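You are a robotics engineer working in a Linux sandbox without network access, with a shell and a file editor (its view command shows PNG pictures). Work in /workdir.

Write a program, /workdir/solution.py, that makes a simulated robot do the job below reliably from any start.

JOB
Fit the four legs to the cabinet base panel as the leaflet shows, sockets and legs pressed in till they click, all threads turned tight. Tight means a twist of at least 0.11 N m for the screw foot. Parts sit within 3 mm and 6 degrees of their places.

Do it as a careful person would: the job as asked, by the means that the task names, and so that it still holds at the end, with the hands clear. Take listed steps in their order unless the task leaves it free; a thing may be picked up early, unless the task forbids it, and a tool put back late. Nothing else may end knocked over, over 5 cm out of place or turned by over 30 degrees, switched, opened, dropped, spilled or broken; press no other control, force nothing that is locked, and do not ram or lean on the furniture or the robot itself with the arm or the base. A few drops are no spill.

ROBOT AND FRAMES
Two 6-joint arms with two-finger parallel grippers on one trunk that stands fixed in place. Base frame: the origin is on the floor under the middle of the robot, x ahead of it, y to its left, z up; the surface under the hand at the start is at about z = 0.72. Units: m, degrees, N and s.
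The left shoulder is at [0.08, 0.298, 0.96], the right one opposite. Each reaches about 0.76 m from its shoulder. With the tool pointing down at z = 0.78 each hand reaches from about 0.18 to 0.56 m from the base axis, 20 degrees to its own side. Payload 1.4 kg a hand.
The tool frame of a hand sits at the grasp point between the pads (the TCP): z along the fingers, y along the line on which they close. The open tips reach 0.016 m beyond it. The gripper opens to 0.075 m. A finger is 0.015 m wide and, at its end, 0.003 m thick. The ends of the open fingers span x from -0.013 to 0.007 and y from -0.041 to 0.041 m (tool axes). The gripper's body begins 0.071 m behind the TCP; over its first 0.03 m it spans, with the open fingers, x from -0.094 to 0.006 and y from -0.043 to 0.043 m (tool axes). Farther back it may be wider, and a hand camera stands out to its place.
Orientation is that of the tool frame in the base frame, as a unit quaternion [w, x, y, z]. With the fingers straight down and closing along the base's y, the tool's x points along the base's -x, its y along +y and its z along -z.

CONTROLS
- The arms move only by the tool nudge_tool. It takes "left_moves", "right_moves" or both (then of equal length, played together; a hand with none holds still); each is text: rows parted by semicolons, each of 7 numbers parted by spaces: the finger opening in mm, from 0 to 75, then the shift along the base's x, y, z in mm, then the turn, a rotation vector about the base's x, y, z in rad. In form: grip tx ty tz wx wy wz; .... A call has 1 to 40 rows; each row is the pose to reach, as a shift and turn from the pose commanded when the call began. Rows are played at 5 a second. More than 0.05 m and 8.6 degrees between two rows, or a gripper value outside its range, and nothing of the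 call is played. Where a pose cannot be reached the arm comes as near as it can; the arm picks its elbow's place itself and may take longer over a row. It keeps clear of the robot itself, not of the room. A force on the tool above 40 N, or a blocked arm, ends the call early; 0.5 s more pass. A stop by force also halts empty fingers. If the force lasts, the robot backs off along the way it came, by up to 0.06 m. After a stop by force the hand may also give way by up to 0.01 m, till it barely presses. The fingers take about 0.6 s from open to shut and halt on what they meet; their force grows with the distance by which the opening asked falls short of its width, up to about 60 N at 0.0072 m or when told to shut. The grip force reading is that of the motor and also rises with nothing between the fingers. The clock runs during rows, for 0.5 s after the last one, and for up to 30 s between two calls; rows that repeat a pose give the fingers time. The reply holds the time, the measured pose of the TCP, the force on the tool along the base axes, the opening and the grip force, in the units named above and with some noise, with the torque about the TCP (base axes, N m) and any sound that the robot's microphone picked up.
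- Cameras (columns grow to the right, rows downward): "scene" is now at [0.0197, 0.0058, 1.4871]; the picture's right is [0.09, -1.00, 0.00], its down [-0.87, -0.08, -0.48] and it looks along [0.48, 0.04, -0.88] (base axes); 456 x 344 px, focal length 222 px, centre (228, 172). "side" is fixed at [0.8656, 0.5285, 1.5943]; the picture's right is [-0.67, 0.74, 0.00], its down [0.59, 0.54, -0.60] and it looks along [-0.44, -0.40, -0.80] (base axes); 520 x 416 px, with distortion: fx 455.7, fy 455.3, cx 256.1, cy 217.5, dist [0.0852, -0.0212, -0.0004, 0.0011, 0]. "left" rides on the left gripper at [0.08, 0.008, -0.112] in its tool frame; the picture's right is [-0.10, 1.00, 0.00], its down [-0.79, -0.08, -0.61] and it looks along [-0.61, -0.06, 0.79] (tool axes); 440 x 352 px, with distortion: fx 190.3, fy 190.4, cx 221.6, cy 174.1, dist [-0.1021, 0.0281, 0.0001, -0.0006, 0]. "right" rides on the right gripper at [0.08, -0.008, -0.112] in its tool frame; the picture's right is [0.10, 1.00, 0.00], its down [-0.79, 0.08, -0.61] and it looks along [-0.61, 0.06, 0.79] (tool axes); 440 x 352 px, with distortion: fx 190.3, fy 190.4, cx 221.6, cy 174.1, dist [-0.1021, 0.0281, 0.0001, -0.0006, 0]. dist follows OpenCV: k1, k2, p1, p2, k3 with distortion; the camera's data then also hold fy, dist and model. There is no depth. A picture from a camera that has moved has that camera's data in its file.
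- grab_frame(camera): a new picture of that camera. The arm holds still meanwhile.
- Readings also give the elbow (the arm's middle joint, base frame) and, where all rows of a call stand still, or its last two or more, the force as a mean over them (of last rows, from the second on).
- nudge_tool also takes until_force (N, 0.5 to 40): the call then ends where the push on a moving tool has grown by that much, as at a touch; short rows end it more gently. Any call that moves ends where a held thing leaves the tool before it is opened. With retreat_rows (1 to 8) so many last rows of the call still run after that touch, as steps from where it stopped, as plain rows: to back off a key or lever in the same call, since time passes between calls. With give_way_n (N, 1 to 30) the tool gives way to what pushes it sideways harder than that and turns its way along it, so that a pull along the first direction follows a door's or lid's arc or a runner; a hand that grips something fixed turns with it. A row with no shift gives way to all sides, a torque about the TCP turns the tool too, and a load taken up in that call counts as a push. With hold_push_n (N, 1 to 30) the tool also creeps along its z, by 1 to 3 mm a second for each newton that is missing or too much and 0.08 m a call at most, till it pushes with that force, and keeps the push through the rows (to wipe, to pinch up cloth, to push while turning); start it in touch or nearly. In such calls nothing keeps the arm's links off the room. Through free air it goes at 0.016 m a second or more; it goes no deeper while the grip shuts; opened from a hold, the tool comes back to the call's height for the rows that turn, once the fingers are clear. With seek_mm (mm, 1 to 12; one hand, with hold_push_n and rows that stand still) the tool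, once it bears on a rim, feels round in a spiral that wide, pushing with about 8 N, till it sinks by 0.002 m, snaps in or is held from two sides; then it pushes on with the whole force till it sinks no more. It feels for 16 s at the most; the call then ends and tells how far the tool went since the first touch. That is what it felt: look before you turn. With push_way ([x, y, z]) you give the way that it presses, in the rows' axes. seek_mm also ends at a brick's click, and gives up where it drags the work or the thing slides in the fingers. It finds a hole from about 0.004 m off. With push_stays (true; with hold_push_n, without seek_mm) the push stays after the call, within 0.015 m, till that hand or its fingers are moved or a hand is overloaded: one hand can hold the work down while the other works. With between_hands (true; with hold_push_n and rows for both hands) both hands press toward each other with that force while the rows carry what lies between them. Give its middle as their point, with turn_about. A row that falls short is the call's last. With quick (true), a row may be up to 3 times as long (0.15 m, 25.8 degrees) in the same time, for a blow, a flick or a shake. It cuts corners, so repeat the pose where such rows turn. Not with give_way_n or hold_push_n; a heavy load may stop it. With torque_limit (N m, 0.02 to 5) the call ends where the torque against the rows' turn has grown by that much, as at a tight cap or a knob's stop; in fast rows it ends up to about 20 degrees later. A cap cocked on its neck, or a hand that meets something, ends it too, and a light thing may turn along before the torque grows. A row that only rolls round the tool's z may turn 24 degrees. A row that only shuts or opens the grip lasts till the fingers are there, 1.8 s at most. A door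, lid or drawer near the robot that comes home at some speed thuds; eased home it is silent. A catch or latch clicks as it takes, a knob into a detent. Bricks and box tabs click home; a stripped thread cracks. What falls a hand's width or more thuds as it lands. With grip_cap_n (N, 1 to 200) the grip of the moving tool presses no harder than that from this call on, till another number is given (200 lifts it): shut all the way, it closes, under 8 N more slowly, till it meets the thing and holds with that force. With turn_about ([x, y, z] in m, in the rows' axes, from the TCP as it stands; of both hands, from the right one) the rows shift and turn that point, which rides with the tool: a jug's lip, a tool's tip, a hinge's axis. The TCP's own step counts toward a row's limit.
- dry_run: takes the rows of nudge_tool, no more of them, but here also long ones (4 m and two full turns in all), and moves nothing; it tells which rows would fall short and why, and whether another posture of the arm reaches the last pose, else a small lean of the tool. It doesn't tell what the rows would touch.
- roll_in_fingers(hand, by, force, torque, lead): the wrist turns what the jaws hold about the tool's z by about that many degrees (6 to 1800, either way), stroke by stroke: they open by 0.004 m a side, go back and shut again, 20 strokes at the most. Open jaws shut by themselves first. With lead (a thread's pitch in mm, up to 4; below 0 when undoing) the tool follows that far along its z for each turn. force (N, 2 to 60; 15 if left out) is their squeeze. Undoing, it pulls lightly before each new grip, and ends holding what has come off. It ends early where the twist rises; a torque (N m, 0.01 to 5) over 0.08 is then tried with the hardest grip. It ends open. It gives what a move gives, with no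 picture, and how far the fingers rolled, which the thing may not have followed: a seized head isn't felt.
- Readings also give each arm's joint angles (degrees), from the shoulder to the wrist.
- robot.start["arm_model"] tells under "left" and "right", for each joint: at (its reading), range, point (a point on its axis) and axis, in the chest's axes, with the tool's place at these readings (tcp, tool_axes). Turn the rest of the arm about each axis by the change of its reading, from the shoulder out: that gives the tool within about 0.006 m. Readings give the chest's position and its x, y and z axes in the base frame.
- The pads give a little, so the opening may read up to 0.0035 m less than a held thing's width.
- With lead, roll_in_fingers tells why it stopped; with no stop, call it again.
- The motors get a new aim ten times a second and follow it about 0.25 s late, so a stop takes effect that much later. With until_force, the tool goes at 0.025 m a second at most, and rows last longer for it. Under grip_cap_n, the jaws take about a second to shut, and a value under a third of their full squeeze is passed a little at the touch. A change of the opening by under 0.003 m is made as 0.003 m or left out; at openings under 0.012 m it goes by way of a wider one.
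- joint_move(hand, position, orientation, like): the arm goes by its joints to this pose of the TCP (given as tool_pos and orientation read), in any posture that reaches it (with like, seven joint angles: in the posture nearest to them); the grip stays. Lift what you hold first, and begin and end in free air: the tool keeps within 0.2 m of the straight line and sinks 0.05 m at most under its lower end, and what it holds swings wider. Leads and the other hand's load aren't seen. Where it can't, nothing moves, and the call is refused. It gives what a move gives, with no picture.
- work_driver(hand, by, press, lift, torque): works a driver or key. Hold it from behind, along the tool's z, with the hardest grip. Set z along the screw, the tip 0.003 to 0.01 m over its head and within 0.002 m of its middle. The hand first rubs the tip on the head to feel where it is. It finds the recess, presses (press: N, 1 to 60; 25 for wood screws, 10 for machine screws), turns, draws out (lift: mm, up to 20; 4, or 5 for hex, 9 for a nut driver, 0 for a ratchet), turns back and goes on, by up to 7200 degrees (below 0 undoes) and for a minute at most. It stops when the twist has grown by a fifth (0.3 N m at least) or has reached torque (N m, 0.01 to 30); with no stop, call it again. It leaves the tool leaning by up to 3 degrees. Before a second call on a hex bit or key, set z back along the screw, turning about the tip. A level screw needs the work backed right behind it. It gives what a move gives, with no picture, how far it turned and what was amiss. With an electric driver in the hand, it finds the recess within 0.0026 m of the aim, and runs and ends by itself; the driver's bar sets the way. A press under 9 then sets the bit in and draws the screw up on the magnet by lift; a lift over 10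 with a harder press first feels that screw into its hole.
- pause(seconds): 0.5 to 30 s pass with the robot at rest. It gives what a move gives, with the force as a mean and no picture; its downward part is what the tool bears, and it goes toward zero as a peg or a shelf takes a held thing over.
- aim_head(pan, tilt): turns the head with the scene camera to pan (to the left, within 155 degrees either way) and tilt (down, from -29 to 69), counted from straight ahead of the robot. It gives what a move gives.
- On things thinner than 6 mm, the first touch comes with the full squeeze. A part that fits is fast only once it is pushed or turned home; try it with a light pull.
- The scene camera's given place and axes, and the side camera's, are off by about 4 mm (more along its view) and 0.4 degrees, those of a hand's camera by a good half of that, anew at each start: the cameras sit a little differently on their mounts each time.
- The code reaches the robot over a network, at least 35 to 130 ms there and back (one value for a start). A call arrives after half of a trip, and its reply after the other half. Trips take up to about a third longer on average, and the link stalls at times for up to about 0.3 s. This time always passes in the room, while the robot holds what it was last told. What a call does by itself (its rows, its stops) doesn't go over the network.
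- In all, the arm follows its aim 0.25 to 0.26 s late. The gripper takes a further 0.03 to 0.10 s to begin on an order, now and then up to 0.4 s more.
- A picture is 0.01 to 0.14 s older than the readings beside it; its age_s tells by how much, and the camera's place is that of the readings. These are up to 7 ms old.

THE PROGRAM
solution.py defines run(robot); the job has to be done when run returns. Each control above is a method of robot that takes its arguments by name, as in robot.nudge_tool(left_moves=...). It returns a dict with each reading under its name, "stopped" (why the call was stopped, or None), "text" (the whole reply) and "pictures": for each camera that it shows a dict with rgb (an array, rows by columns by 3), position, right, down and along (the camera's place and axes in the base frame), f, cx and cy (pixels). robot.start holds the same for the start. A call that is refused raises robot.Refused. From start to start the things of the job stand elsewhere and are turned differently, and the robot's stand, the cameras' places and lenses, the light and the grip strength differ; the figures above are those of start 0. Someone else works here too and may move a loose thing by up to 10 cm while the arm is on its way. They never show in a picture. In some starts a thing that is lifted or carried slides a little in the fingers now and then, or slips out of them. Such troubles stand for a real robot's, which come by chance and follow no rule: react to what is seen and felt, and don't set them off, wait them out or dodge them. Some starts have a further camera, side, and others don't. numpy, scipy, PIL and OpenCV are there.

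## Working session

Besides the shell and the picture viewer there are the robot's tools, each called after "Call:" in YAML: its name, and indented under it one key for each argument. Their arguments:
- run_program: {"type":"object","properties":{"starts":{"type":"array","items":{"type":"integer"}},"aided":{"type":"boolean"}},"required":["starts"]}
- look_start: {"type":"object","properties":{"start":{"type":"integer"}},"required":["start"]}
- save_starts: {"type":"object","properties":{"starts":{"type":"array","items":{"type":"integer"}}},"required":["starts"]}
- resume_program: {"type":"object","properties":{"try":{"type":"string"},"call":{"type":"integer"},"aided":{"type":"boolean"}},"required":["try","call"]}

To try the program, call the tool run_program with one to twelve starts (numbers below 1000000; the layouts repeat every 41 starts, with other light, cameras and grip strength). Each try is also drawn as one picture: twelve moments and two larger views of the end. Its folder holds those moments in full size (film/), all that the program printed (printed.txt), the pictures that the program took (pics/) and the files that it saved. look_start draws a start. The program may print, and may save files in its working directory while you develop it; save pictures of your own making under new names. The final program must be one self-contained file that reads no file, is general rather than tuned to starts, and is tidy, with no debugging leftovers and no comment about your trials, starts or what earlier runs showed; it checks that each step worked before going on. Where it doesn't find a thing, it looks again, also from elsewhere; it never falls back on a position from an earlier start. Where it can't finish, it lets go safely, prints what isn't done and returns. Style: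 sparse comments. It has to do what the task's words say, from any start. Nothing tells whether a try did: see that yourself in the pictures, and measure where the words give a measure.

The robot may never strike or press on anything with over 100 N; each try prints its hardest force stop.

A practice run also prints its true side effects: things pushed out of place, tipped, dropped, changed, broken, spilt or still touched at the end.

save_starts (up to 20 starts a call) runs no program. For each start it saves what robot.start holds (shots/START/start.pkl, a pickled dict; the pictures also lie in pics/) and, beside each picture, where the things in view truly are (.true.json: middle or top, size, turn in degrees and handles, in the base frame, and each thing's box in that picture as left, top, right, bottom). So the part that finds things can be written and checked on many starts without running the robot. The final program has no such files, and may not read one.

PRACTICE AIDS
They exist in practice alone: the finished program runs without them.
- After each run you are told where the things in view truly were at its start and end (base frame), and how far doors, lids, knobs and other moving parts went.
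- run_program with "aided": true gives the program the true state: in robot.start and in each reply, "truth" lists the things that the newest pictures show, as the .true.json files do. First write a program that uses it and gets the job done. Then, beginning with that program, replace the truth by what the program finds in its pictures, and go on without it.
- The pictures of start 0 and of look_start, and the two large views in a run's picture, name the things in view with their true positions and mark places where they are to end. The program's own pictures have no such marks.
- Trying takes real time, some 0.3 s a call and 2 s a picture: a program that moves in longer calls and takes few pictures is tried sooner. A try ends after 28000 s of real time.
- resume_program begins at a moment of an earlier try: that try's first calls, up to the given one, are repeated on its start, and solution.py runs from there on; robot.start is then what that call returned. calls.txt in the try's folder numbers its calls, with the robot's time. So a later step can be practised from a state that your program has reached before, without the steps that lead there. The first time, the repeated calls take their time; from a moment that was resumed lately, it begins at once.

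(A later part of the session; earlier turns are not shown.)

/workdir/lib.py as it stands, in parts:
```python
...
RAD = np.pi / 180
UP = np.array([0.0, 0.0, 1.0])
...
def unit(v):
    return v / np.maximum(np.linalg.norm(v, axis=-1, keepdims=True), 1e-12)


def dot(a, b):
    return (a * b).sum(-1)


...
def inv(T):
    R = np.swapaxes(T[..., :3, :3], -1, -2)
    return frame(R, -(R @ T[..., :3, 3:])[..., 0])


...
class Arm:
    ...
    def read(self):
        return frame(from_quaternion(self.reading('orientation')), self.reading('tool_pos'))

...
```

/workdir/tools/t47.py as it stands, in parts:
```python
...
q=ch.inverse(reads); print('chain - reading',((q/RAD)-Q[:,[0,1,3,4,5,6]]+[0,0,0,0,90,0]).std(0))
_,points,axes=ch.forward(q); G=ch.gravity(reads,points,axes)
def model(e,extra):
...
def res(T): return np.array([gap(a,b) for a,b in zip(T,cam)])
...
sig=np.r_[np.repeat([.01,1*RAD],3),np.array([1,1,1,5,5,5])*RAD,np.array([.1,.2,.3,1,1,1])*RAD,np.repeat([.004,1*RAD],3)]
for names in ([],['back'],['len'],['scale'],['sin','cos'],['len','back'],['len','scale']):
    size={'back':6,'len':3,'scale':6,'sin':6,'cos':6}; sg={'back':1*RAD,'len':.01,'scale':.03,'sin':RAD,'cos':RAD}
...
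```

```bash
cd /workdir/tools; cat >> t47.py <<'E'
E
python3 - <<'E'
s=open('/workdir/tools/t47.py').read()
exec(s[:s.index('for names in')])
r=res(model(e0,{}))
out=unit((points[:,4]-ch.base)*[1,1,0]); side=np.cross(UP,out)
rad,lat=dot(r[:,:3],out)*1000,dot(r[:,:3],side)*1000
sd=np.array([np.sqrt(np.diag(np.linalg.inv(d['H']))[:3]).max()*1000 for d in D])
for i in list(range(10))+[None]+[i for i in np.argsort(q[:,2]) if i>18][::2]:
    if i is None: print(); continue
    print((q[i]/RAD).round(),'G',G[i,1:5].round(1),f'rad {rad[i]:.1f} lat {lat[i]:.1f} z {r[i,2]*1000:.1f} pitch {dot(r[i,3:],side[i])/RAD:.2f} sd {sd[i]:.1f}')
E
```

```text
chain - reading [ 0.04  0.07  0.1   0.09 36.77  0.06]
filter: rms mm [2.34 2.03 1.08] deg [0.24 0.18 0.22]
[[-5.4 -2.1 -0.1 -0.  -0.1  0.1 -0.6 -2.  -4.1 -7.6 -4.4 -2.5 -0.8 -0.2 -0.2 -0.4  0.1 -1.8 -5.7]
 [ 1.5  1.1  0.8  0.4 -0.3 -1.1 -1.2 -1.2 -1.3 -1.3  1.1  0.4  0.9  1.1  1.3  2.9  2.5  2.6  2. ]
 [-2.4 -1.5 -0.8 -0.4  0.3 -0.4  0.4  0.4  0.8 -1.2  0.2  1.   0.3 -0.3  0.2  0.2 -0.  -1.4 -2.9]]
[  3.  55.  45.  62.  28. -72.] G [13.2  5.9  0.4 -0.1] rad -5.3 lat 1.7 z -2.4 pitch -0.16 sd 0.4
[  3.  48.  58.  49.  24. -55.] G [12.7  6.1  0.5 -0.1] rad -2.0 lat 1.2 z -1.5 pitch -0.14 sd 0.3
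[  5.  43.  67.  38.  18. -39.] G [12.2  6.2  0.7 -0.1] rad -0.1 lat 0.8 z -0.8 pitch -0.13 sd 0.3
[  6.  40.  73.  32.  11. -24.] G [11.9  6.2  0.7 -0. ] rad -0.0 lat 0.4 z -0.4 pitch -0.22 sd 0.6
[ 7. 39. 74. 29.  3. -9.] G [11.8  6.2  0.8 -0. ] rad -0.2 lat -0.3 z 0.3 pitch -0.15 sd 0.6
[ 9. 39. 75. 29. -6.  5.] G [11.8  6.2  0.8  0. ] rad -0.1 lat -1.1 z -0.4 pitch -0.16 sd 0.7
[ 10.  40.  72.  32. -13.  20.] G [11.9  6.2  0.7  0.1] rad -0.8 lat -1.1 z 0.4 pitch -0.11 sd 1.0
[ 12.  43.  67.  40. -20.  35.] G [12.2  6.1  0.6  0.1] rad -2.2 lat -0.8 z 0.4 pitch -0.06 sd 1.0
[ 13.  48.  57.  50. -26.  51.] G [12.7  6.1  0.5  0.1] rad -4.3 lat -0.3 z 0.8 pitch -0.12 sd 0.8
[ 13.  55.  45.  63. -29.  68.] G [13.1  5.9  0.4  0.2] rad -7.7 lat 0.4 z -1.2 pitch 0.00 sd 0.8

[ 35.  51.  48.  78.  -3. -18.] G [12.4  5.5 -0.   0.1] rad -0.5 lat 0.2 z -1.7 pitch -0.53 sd 0.6
[36. 43. 51. 75. -5. 48.] G [11.7  5.7  0.2 -0. ] rad 0.1 lat -0.5 z -0.2 pitch -0.00 sd 1.0
[ 45.  35.  60.  71. -36.  76.] G [10.9  5.8  0.3  0.2] rad 0.5 lat -0.4 z 0.9 pitch 0.07 sd 0.6
[27. 43. 61. 70.  1. 63.] G [11.7  5.7  0.1 -0.1] rad -1.3 lat 1.6 z -0.6 pitch -0.07 sd 0.7
[24. 38. 65. 70. -0.  1.] G [11.   5.6  0.1 -0. ] rad 0.8 lat 0.4 z -0.6 pitch -0.09 sd 0.8
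[46. 42. 67. 62. -2. 42.] G [11.6  5.7  0.1 -0.1] rad 0.8 lat -1.3 z 1.2 pitch -0.18 sd 0.9
[ 3. 31. 68. 75. -0. 28.] G [10.1  5.6  0.  -0. ] rad -0.8 lat 0.1 z -0.9 pitch -0.12 sd 0.9
[ -1.  31.  70.  53.  38. -66.] G [10.6  6.1  0.6 -0.2] rad 0.9 lat 3.4 z -0.1 pitch -0.10 sd 0.6
[  11.   32.   77.   63.   -3. -109.] G [10.4  5.8  0.2  0.1] rad 1.0 lat 1.6 z -0.9 pitch 0.22 sd 0.6
[ 29.  25.  78.  46.   4. -13.] G [ 9.9  6.2  0.6 -0. ] rad 3.3 lat 0.5 z 1.1 pitch -0.15 sd 1.1
[12. 25. 82. 46. -3.  2.] G [9.9 6.1 0.5 0. ] rad 1.0 lat 0.8 z -0.7 pitch -0.23 sd 0.5
[39. 27. 82. 56. -8. 42.] G [ 9.8  5.8  0.3 -0. ] rad 2.3 lat 1.5 z 1.6 pitch 0.11 sd 1.4
[ 34.  30.  84.  68. -11. -53.] G [ 9.7  5.3 -0.1  0.2] rad 2.8 lat -0.2 z -0.4 pitch -0.33 sd 0.7
[ 38.  21.  87.  77. -12. -46.] G [ 8.5  5.3 -0.2  0.2] rad 3.3 lat -1.0 z -0.2 pitch -0.30 sd 1.0
[ 18.  15.  90.  40.   5. -14.] G [ 8.6  6.3  0.7 -0. ] rad 3.3 lat 1.4 z 0.1 pitch -0.21 sd 0.7
[ 31.  11.  90.  65.   1. -14.] G [7.5 5.8 0.2 0. ] rad 3.0 lat -1.1 z 1.7 pitch -0.03 sd 1.0
[ 49.  15.  94.  75. -39. 103.] G [ 7.8  5.4 -0.1  0.3] rad 1.6 lat 0.9 z 1.7 pitch 0.16 sd 1.2
[18. 10. 96. 36. -3.  1.] G [7.9 6.3 0.8 0. ] rad 2.5 lat -0.2 z 0.1 pitch -0.30 sd 0.7
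[ 12.   6.  98.  59. -14.  51.] G [6.8 5.9 0.3 0. ] rad 0.6 lat 0.9 z 0.3 pitch 0.03 sd 1.2
[30. 20. 99. 44. -5. 21.] G [8.7 5.6 0.3 0. ] rad 2.1 lat -0.8 z 0.7 pitch -0.06 sd 1.2
[ 26.  21. 101.  45.  17. 108.] G [ 8.7  5.6  0.4 -0.2] rad 2.0 lat 0.1 z -0.5 pitch 0.28 sd 0.8
[ 50.  14. 103.  50. -33.  76.] G [7.9 5.7 0.3 0.2] rad 2.8 lat 0.1 z 1.3 pitch 0.16 sd 0.9
[  40.   20.  107.   40.  -20. -110.] G [8.5 5.4 0.3 0.3] rad 3.8 lat 2.4 z -0.7 pitch 0.15 sd 0.7
[  3.  19. 111.  18.  43. -58.] G [ 8.6  5.6  0.7 -0.2] rad 2.4 lat 2.4 z 0.2 pitch 0.02 sd 0.3
[  6.  -4. 115.  62.  28. -93.] G [ 5.   5.7  0.2 -0.2] rad 2.7 lat 3.7 z -0.3 pitch -0.01 sd 1.0
[ 26.   1. 117.  26. -19.  26.] G [6.3 6.1 0.7 0.1] rad 1.5 lat 0.8 z 0.7 pitch -0.24 sd 0.8
[ 16.   7. 121.  46.  18.  82.] G [ 6.3  5.1  0.1 -0.3] rad 1.9 lat 0.3 z 0.6 pitch 0.34 sd 1.1
[ 14.  -5. 122.  35.  28. -53.] G [ 5.2  6.   0.6 -0.1] rad 3.6 lat 2.5 z -0.0 pitch -0.13 sd 0.6
[ 13. -27. 128.  33.   1.  -5.] G [ 2.5  6.5  0.9 -0. ] rad 2.9 lat 0.4 z 1.6 pitch -0.19 sd 1.1
[ 29. -21. 143.   3.   0.  -4.] G [3.2 6.4 1.1 0. ] rad 3.1 lat 0.6 z 1.8 pitch -0.25 sd 0.7
```

```bash
cd /workdir && ls && wc -l src/*.py && cat tools/build.py tools/dev_build.sh && cat src/a_geom.py src/b_shapes.py
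```

```text
__pycache__
bak
kin.py
lib.py
pics
runs
shots
solution.py
src
start0
tools
v
  222 src/a_geom.py
  216 src/b_shapes.py
  246 src/c_view.py
  194 src/d_calib.py
  219 src/e_arm.py
   86 src/f_scan.py
  109 src/g_rig.py
  170 src/h_survey.py
  159 src/i_plan.py
  282 src/j_hands.py
   81 src/k_job.py
 1984 total
import glob,sys
src=''.join(open(f).read() for f in sorted(glob.glob('/workdir/src/[a-y]_*.py')))
open('/workdir/lib.py','w').write(src)
if len(sys.argv)>1:
    extra=''.join(open(f).read() for f in sys.argv[1:] if f!='final')
    open('/workdir/solution.py','w').write(src+extra)
#!/bin/bash
# usage: dev_build.sh [folder call]
cd /workdir
if [ -n "$1" ]; then echo "RESUME = ('$1', $2)" > /tmp/resume.py; else echo "RESUME = None" > /tmp/resume.py; fi
python3 tools/build.py tools/x_log.py /tmp/resume.py tools/x_dev.py $EXTRA
"""Fit four sockets, four legs and four screw feet to the cabinet base panel."""
from copy import copy
from itertools import permutations

import cv2
import numpy as np

RAD = np.pi / 180
UP = np.array([0.0, 0.0, 1.0])


# ---------------------------------------------------------------- geometry

def unit(v):
    return v / np.maximum(np.linalg.norm(v, axis=-1, keepdims=True), 1e-12)


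def dot(a, b):
    return (a * b).sum(-1)


def turn(w):
    """Rotation matrices of rotation vectors."""
    w = np.asarray(w, float)
    angle = np.linalg.norm(w, axis=-1)[..., None, None]
    k = np.cross(np.eye(3), unit(w)[..., None, :])
    return np.eye(3) + np.sin(angle) * k + (1 - np.cos(angle)) * (k @ k)


def rotvec(R):
    return cv2.Rodrigues(np.ascontiguousarray(R[:3, :3]))[0].ravel()


def frame(R=np.eye(3), p=(0.0, 0.0, 0.0)):
    R, p = np.asarray(R, float), np.asarray(p, float)
    T = np.zeros(np.broadcast_shapes(R.shape[:-2], p.shape[:-1]) + (4, 4))
    T[..., :3, :3], T[..., :3, 3], T[..., 3, 3] = R, p, 1
    return T


def shift(x=0.0, y=0.0, z=0.0):
    return frame(p=np.stack(np.broadcast_arrays(x, y, z), -1))


def spin(angle, axis=2):
    return frame(turn(np.multiply.outer(angle, np.eye(3)[axis])))


def swing(w, point):
    """Turn by the rotation vector w about a point."""
    R = turn(w)
    return frame(R, point - (R @ np.asarray(point)[..., None])[..., 0])


def inv(T):
    R = np.swapaxes(T[..., :3, :3], -1, -2)
    return frame(R, -(R @ T[..., :3, 3:])[..., 0])


def rotate(T, P):
    return np.asarray(P, float) @ np.swapaxes(T[..., :3, :3], -1, -2)


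def carry(T, P):
    P = np.asarray(P, float)
    return rotate(T, P) + (T[..., None, :3, 3] if P.ndim > 1 else T[..., :3, 3])


def nudged(T, x):
    """T shifted by x[:3] and turned in place by x[3:], both in the outer axes."""
    return frame(turn(x[..., 3:]) @ T[..., :3, :3], T[..., :3, 3] + x[..., :3])


def gap(A, B):
    """The six numbers that nudge A onto B."""
    return np.r_[B[:3, 3] - A[:3, 3], rotvec(B[:3, :3] @ A[:3, :3].T)]


def angle_between(a, b):
    return np.arccos(np.clip(dot(unit(a), unit(b)), -1, 1))


def leaning(axis):
    """The least rotation that takes z onto the axis."""
    side = np.cross(UP, axis) + [1e-9, 0, 0]
    return turn(unit(side) * angle_between(UP, axis)[..., None])


def from_quaternion(q):
    q = unit(np.asarray(q, float))
    return turn(unit(q[1:]) * 2 * np.arctan2(np.linalg.norm(q[1:]), q[0]))


def ring(n):
    a = np.arange(n) * 2 * np.pi / n
    return np.stack([np.cos(a), np.sin(a), 0 * a], 1)


def ball_of_axes(step, most):
    """Directions about step apart, up to the angle most from upright."""
    out = [UP[None]]
    for lean in np.arange(step, most + 1e-6, step):
        around = ring(max(1, round(2 * np.pi * np.sin(lean) / step)))
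        out.append(np.sin(lean) * around + np.cos(lean) * UP)
    return np.vstack(out)


class Solid:
    """A cylinder (half has one number) or box (two) between two heights of its own frame."""

    def __init__(self, half, low, high, at=(0.0, 0.0), flare=0.0):
        self.round, self.flare = np.isscalar(half), flare
        self.half = np.array([half, half] if self.round else half, float)
        self.middle = np.array([*at, (low + high) / 2])
        self.size = np.r_[self.half, (high - low) / 2]

    def distance(self, P):
        d = np.abs(P - self.middle)
        if self.round:
            d = np.stack([np.hypot(d[..., 0], d[..., 1]), d[..., 2]], -1) - self.size[1:]
        else:
            d = d - self.size
        return np.linalg.norm(np.maximum(d, 0), axis=-1) + np.minimum(d.max(-1), 0)

    def hides(self, P, eye, slack=0.0):
        """Whether the solid, shrunk by slack, lies between the points and the eye."""
        o, d, size = P - self.middle, eye - P + 1e-12, self.size - slack
        a, b = (-size - o) / d, (size - o) / d
        near = np.maximum(np.minimum(a, b).max(-1), 0)
        far = np.minimum(np.maximum(a, b).min(-1), 1)
        if self.round:
            o, d = o[..., :2], d[..., :2]
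            dd = dot(d, d)
            mid = -dot(o, d) / dd
            reach = mid ** 2 - (dot(o, o) - size[0] ** 2) / dd
            root = np.sqrt(np.maximum(reach, 0))
            near, far = np.maximum(near, mid - root), np.minimum(far, mid + root)
        return near < far

    def corners(self):
        around = ring(16) if self.round else np.array([[1, 1, 0], [1, -1, 0], [-1, -1, 0], [-1, 1, 0]])
        return np.vstack([(around + s * UP) * self.size for s in (-1, 1)]) + self.middle


# ---------------------------------------------------------------- arm model

class Chain:
    """Closed-form kinematics. Joints: heading, shoulder, elbow, pitch, side bend, roll."""

    LIMITS = np.array([[-140, -80, 39, -84, -80, -114], [140, 110, 170, 84, 80, 114]]) * RAD
    SOFTNESS = np.array([0.24, 0.24, 0.25, 1.9, 2.0, 1.9]) * RAD

    def __init__(self, model, chest):
        point, axis = np.array(model['point']), unit(np.array(model['axis']) + 1e-12)
        at, tcp, axes = np.array(model['at']) * RAD, np.array(model['tcp']), np.array(model['tool_axes'])
        self.base = np.array([point[0, 0], point[0, 1], point[1, 2]]) + chest
        self.offset = np.linalg.norm((point[1] - point[0])[:2])
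        upper, fore = point[3] - point[1], point[4] - point[3]
        self.upper, self.fore = np.linalg.norm(upper), np.linalg.norm(fore)
        self.crook = at[3] - angle_between(upper, fore)
        wrist = point[5] + axis[5] * dot(point[6] - point[5], axis[5])
        self.neck = np.linalg.norm(wrist - point[4])
        self.reach = axes @ (tcp - wrist) * [1, 0, 1]

    def forward(self, q):
        """Tool pose, and a point and the axis of each joint."""
        head, shoulder, elbow, pitch, bend, roll = np.moveaxis(q, -1, 0)[..., None]
        out = np.concatenate([np.cos(head), np.sin(head), 0 * head], -1)
        side = np.cross(UP, out)

        def way(a):
            return np.sin(a) * out + np.cos(a) * UP

        s = self.base + self.offset * out
        e = s + self.upper * way(shoulder)
        f = e + self.fore * way(shoulder + elbow - self.crook)
        d = way(shoulder + elbow + pitch)
        w = f + self.neck * d
        z = np.cos(bend) * d + np.sin(bend) * side
        x0 = np.cross(side, d)
        x = np.cos(roll) * x0 + np.sin(roll) * np.cross(z, x0)
        R = np.stack([x, np.cross(z, x), z], -1)
        points = np.stack([self.base + 0 * s, s, e, f, w, w], -2)
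        axes = np.stack([UP + 0 * s, side, side, side, -x0, z], -2)
        return frame(R, w + R @ self.reach), points, axes

    def inverse(self, T):
        R = T[..., :3, :3]
        x, z = R[..., 0], R[..., 2]
        w = T[..., :3, 3] - R @ self.reach - self.base
        out = unit(w * [1, 1, 0])
        side = np.cross(UP, out)
        slope = np.arctan2(-dot(z, out), -z[..., 2]) + np.pi
        r = dot(w, out) - self.offset - self.neck * np.sin(slope)
        h = w[..., 2] - self.neck * np.cos(slope)
        cos = (r * r + h * h - self.upper ** 2 - self.fore ** 2) / (2 * self.upper * self.fore)
        fold = np.arccos(np.clip(cos, -1, 1))
        shoulder = np.arctan2(r, h) - np.arctan2(self.fore * np.sin(fold), self.upper + self.fore * np.cos(fold))
        elbow = fold + self.crook
        x0 = np.cross(side, np.sin(slope)[..., None] * out + np.cos(slope)[..., None] * UP)
        roll = np.arctan2(dot(x, np.cross(z, x0)), dot(x, x0))
        return np.stack([np.arctan2(w[..., 1], w[..., 0]), shoulder, elbow, slope - shoulder - elbow,
                         np.arcsin(np.clip(dot(z, side), -1, 1)), roll], -1)

    def slack(self, q):
        """Angle to the nearest joint limit; below zero the pose is out of reach."""
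        return np.minimum(q - self.LIMITS[0], self.LIMITS[1] - q).min(-1)

    def give(self, q, point):
        """How far each joint yields for each newton with which the hand presses down at a point."""
        _, points, axes = self.forward(q)
        return dot(np.cross(point - points, -UP), axes) * self.SOFTNESS

    def gravity(self, T, points, axes):
        """Rough weight moment at each joint, N m."""
        centres = [(points[..., 1, :] + points[..., 2, :]) / 2, (points[..., 2, :] + points[..., 3, :]) / 2,
                   points[..., 3, :], points[..., 4, :], carry(T, [-0.03, 0, -0.1])]
        moment = 0
        for k, (weight, centre) in enumerate(zip((13, 10, 5, 4, 8), centres)):
            lever = np.cross(centre[..., None, :] - points, -UP)
            moment = moment + weight * dot(lever, axes) * (np.arange(6) <= k + 1)
        return moment


# ---------------------------------------------------------------- shapes

# How an edge shows: weights of the rise in (grey, red less blue) going outward; zeros for either way.
ANY, DARK_INSIDE, DARK_OUTSIDE, WOOD_INSIDE = (0, 0), (1, 0.7), (-1, 0), (-0.4, -1)


def loop(points, z, cap, hole=False):
    """Samples of a closed rim: place, tangent, the normals of its two faces, and whether it rims a hole."""
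    P = points + z * UP
    tangent = unit(np.roll(P, -1, 0) - np.roll(P, 1, 0))
    wall = np.cross(tangent, UP) * (-1 if hole else 1)
    return P, tangent, np.tile(cap * UP, (len(P), 1)), wall, np.full(len(P), hole)


def rounded_box(a, b, corner, step):
    fine = ring(720)[:, :2]
    path = np.sign(fine + 1e-9) * [a - corner, b - corner] + corner * fine
    path = np.vstack([path, path[:1]])
    along = np.r_[0, np.cumsum(np.linalg.norm(np.diff(path, axis=0), axis=1))]
    at = np.linspace(0, along[-1], round(along[-1] / step), endpoint=False)
    return np.stack([np.interp(at, along, path[:, 0]), np.interp(at, along, path[:, 1]), 0 * at], 1)


class Shape:
    """A rigid thing with its origin in the middle of its top face and z up."""

    def __init__(self, name, solids, rims, outline):
        self.name, self.solids, self.outline = name, solids, outline
        self.rims = [np.concatenate(column) for column in zip(*rims)]
        self.corners = np.vstack([s.corners() for s in solids])
        self.surface = np.vstack([np.linspace(*np.split(s.corners(), 2), int(s.size[2] / 0.008) + 2).reshape(-1, 3) for s in solids])
        self.length = -self.corners[:, 2].min()
        self.middle = -self.length / 2 * UP
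        self.radius = np.linalg.norm(self.corners - self.middle, axis=1).max()

    def distance(self, P):
        return np.min([s.distance(P) for s in self.solids], 0)

    def hides(self, P, eye, slack=0.0):
        return np.any([s.hides(P, eye, slack) for s in self.solids], 0)

    def edges(self, eye):
        """Edge samples seen from eye (..., 3): place, tangent, outward direction, style and weight."""
        eye = eye[..., None, :]
        P, tangent, cap, wall, hole = (a + np.zeros(eye.shape[:-2] + a.shape) for a in self.rims)
        top = dot(cap, unit(eye - P)) > 0.08
        seen = np.where(hole > 0, top, top | (dot(wall, eye - P) > 0))
        bulge = wall + cap * (1 - hole[..., None])
        for s in (s for s in self.solids if s.round and s.size[2] > 0.004):
            n = max(2, round(2 * s.size[2] / 0.0025))
            heights = s.middle + np.outer((np.arange(n) + 0.5) / n * 2 - 1, UP) * s.size
            toward = (eye - s.middle) * [1, 1, 0]
            cos = np.minimum(s.size[0] / np.linalg.norm(toward + 1e-9, axis=-1, keepdims=True), 1)
            for side in (-1, 1):
                out = cos * unit(toward) + side * np.sqrt(1 - cos ** 2) * np.cross(UP, unit(toward)) + 0 * heights
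                flank = heights + (s.size[0] + s.flare * (s.middle[2] + s.size[2] - heights[:, 2:])) * out
                P, tangent = np.concatenate([P, flank], -2), np.concatenate([tangent, UP - s.flare * out], -2)
                bulge, hole = np.concatenate([bulge, out], -2), np.concatenate([hole, 0 * out[..., 0]], -1)
                seen = np.concatenate([seen, (cos < 1)[..., 0] & np.ones(n, bool)], -1)
        ray = unit(eye - P)
        across = np.cross(tangent, ray)
        outward = unit(across) * np.where(dot(across, bulge) < 0, -1, 1)[..., None]
        seen &= ~self.hides(P + 0.0004 * outward * (1 - hole[..., None]) + 0.001 * ray, eye, 0.0003)
        rim = (hole == 0) & ~self.hides(P + 0.001 * outward - 0.2 * ray, eye)
        style = np.where((hole > 0)[..., None], DARK_OUTSIDE, np.where(rim[..., None], self.outline, ANY))
        weight = seen * np.linalg.norm(across, axis=-1) * np.where(rim | (hole > 0), 1, 0.5)
        return P, tangent, outward, style, weight


CUP, CUP_BORE, CUP_DEPTH, PLATE_UNDER, DOWEL = 0.0203, 0.0174, 0.0236, 0.0276, 0.016
TUBE, TUBE_BORE, LEG_LENGTH, BEAD = 0.016, 0.0125, 0.085, -0.0505
DISC, DISC_THICK, STEM, FOOT_LENGTH = 0.024, 0.012, 0.010, 0.034


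def make_shapes():
    plate = rounded_box(0.0278, 0.0228, 0.0082, 0.0025)
    dowels = [(-DOWEL, 0), (DOWEL, 0)]
    socket = Shape(
        'socket',
        [Solid(CUP, -CUP_DEPTH, 0, flare=0.03), Solid((0.028, 0.018), -PLATE_UNDER, -CUP_DEPTH),
         Solid((0.023, 0.023), -PLATE_UNDER, -CUP_DEPTH)] + [Solid(0.004, -0.038, -PLATE_UNDER, at) for at in dowels],
        [loop(CUP * ring(48), 0, 1), loop(CUP_BORE * ring(40), 0, 1, True), loop(plate, -CUP_DEPTH, 1),
         loop(plate, -PLATE_UNDER, -1)] + [loop(0.004 * ring(10) + [*at, 0], -0.038, -1) for at in dowels],
        DARK_INSIDE)
    leg = Shape(
        'leg', [Solid(TUBE, -LEG_LENGTH, 0)],
        [loop(TUBE * ring(38), 0, 1), loop(TUBE_BORE * ring(30), 0, 1, True), loop(TUBE * ring(38), -LEG_LENGTH, -1)],
        ANY)
    lobes = ring(60) * (DISC - 0.0015 * np.abs(np.sin(np.arange(60) * np.pi / 5)))[:, None]
    foot = Shape(
        'foot', [Solid(DISC - 0.001, -DISC_THICK, 0), Solid(STEM, -FOOT_LENGTH, -DISC_THICK)],
        [loop(lobes, 0, 1), loop(lobes, -DISC_THICK, -1), loop(STEM * ring(28), -FOOT_LENGTH, -1)],
        DARK_INSIDE)
    return socket, leg, foot


SOCKET, LEG, FOOT = make_shapes()


class Slab(Shape):
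    """The panel or a parts board, with pairs of dowel holes around the given seats."""

    def __init__(self, name, half, thick, seats, outline):
        self.half, self.seats = np.array(half), np.array([[*s, 0] for s in seats])
        holes = [loop(0.004 * ring(8) + seat + [d, 0, 0], 0, 1, True) for seat in self.seats for d in (-DOWEL, DOWEL)]
        super().__init__(name, [Solid(half, -thick, 0)], [loop(rounded_box(*half, 0.0002, 0.006), 0, 1)] + holes, outline)

    def edges(self, eye):
        P, tangent, _, wall, hole = self.rims
        style = np.where(hole[:, None], DARK_OUTSIDE, self.outline)
        straight = np.abs(tangent).max(1) > 0.999
        return P, tangent, wall, style, (hole | straight) * 1.0


PANEL = Slab('panel', (0.18, 0.11), 0.018, [(x, y) for x in (-0.13, 0.13) for y in (-0.062, 0.062)], DARK_OUTSIDE)
BOARD = Slab('board', (0.08, 0.13), 0.027, [(-0.04, -0.088), (0.04, -0.088)], WOOD_INSIDE)
BOARD_SLOTS = [(shape, shift(x, y, z)) for x in (-0.04, 0.04)
               for shape, y, z in ((SOCKET, -0.088, PLATE_UNDER), (FOOT, 0, 0.014), (LEG, 0.088, 0.063))]
HOLE = {SOCKET: 0.0, LEG: 0.019, FOOT: 0.013}

# In the leaflet's order: a part's top over the panel once it is set in, and how deep it has gone in by then.
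SET_HEIGHT = {SOCKET: 0.028, LEG: 0.090, FOOT: 0.113}
ENTRY = {SOCKET: 0.0104, LEG: 0.023, FOOT: 0.011}
WIDTH = {SOCKET: 2 * CUP, LEG: 2 * TUBE, FOOT: 2 * DISC}
LEAD, THREAD_TURNS = 0.003, 3

# A finger in slices, tool axes: z, x of its near and far edge, thickness.
FINGER = np.array([[0.016, 0.004, -0.008, 0.003], [0.004, 0.004, -0.018, 0.006], [-0.010, 0.004, -0.029, 0.011],
                   [-0.047, 0.004, -0.062, 0.025], [-0.060, 0.004, -0.088, 0.027]])


def finger_edges(opening):
    """The outer and inner outline of both fingers as the hand's camera sees them, in the tool frame."""
    lines = (([5, 4.1, 14], [5, 7.0, -2], 8, 1), ([5, 5.5, -2], [5, 20.9, -40], 16, 1), ([-8, 0.1, 14], [-50, 2.1, -35], 20, -1))
    edges = []
    for side in (-1, 1):
        for first, last, n, outward in lines:
            P = (np.linspace(first, last, n) / 1000 + [0, opening / 2, 0]) * [1, side, 1]
            edges.append((P, unit(np.gradient(P, axis=0)), np.tile([0, outward * side, 0], (n, 1)),
                          np.tile(DARK_INSIDE, (n, 1)), np.ones(n)))
    return [np.concatenate(column) for column in zip(*edges)]


def finger_slices(opening, side, slices=FINGER):
    return np.array([[[x, side * (opening / 2 + y), z] for x in (near, far) for y in (0, thick)]
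                     for z, near, far, thick in slices])


def hand_points(opening):
    """Points that outline the fingers, the hand's body, its camera and the wrist."""
    zs = np.array([0.016, 0.010, 0.004, -0.004, -0.012, -0.022, -0.034, -0.047, -0.060])
    slices = np.stack([np.interp(-zs, -FINGER[:, 0], FINGER[:, k]) for k in range(4)], 1)
    fingers = np.vstack([finger_slices(opening, side, slices) for side in (-1, 1)])
    between = [fingers[:, :2] * f + fingers[:, 2:] * (1 - f) for f in (0.33, 0.67)]
    body = [[x, y, z] for x in (0.006, -0.025, -0.06, -0.094) for y in (-0.05, -0.017, 0.017, 0.05) for z in (-0.06, -0.09)]
    camera = [[x, y, z] for x in (0.066, 0.104) for y in (-0.024, 0, 0.024) for z in (-0.102, -0.14)] + [[0.035, 0, -0.115]]
    wrist = [0.04 * ring(8) + [-0.044, 0, z] for z in (-0.12, -0.16, -0.2)] + [0.045 * ring(6) + [-0.085, 0, -0.14]]
    return np.vstack([a.reshape(-1, 3) for a in (fingers, *between)] + [body, camera] + wrist)


class Body:
    def __init__(self, shape, pose):
        self.shape, self.pose = shape, pose

    @property
    def middle(self):
        return carry(self.pose, self.shape.middle)

    @property
    def axis(self):
        return self.pose[:3, 2]

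    @property
    def plumb(self):
        return abs(self.axis[2]) > np.cos(0.6 * RAD)

    @property
    def surface(self):
        return carry(self.pose, self.shape.surface)

    def distance(self, P):
        T = self.pose
        return self.shape.distance((P - T[:3, 3]) @ T[:3, :3])

    def hides(self, P, eye, slack=0.0):
        T = self.pose
        return self.shape.hides((P - T[:3, 3]) @ T[:3, :3], (eye - T[:3, 3]) @ T[:3, :3], slack)

    def edges(self, eye):
        T = self.pose
        P, tangent, outward, style, weight = self.shape.edges(carry(inv(T), eye))
        seen = weight > 0.1
        return carry(T, P[seen]), rotate(T, tangent[seen]), rotate(T, outward[seen]), style[seen], weight[seen]


class Part(Body):
    """A body whose pose follows the slab that it rides on, or else the table."""

    def __init__(self, shape, pose, calibration, slab=None, seat=None):
        self.calibration, self.slab, self.seat = calibration, slab, seat
        self.turned, self.fast = 0.0, False
        super().__init__(shape, pose)

    @property
    def base(self):
        return shift(z=self.calibration.table) if self.slab is None else self.calibration.slab(self.slab).pose

    @property
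    def pose(self):
        return self.base @ self.local

    @pose.setter
    def pose(self, pose):
        self.local = inv(self.base) @ pose
```

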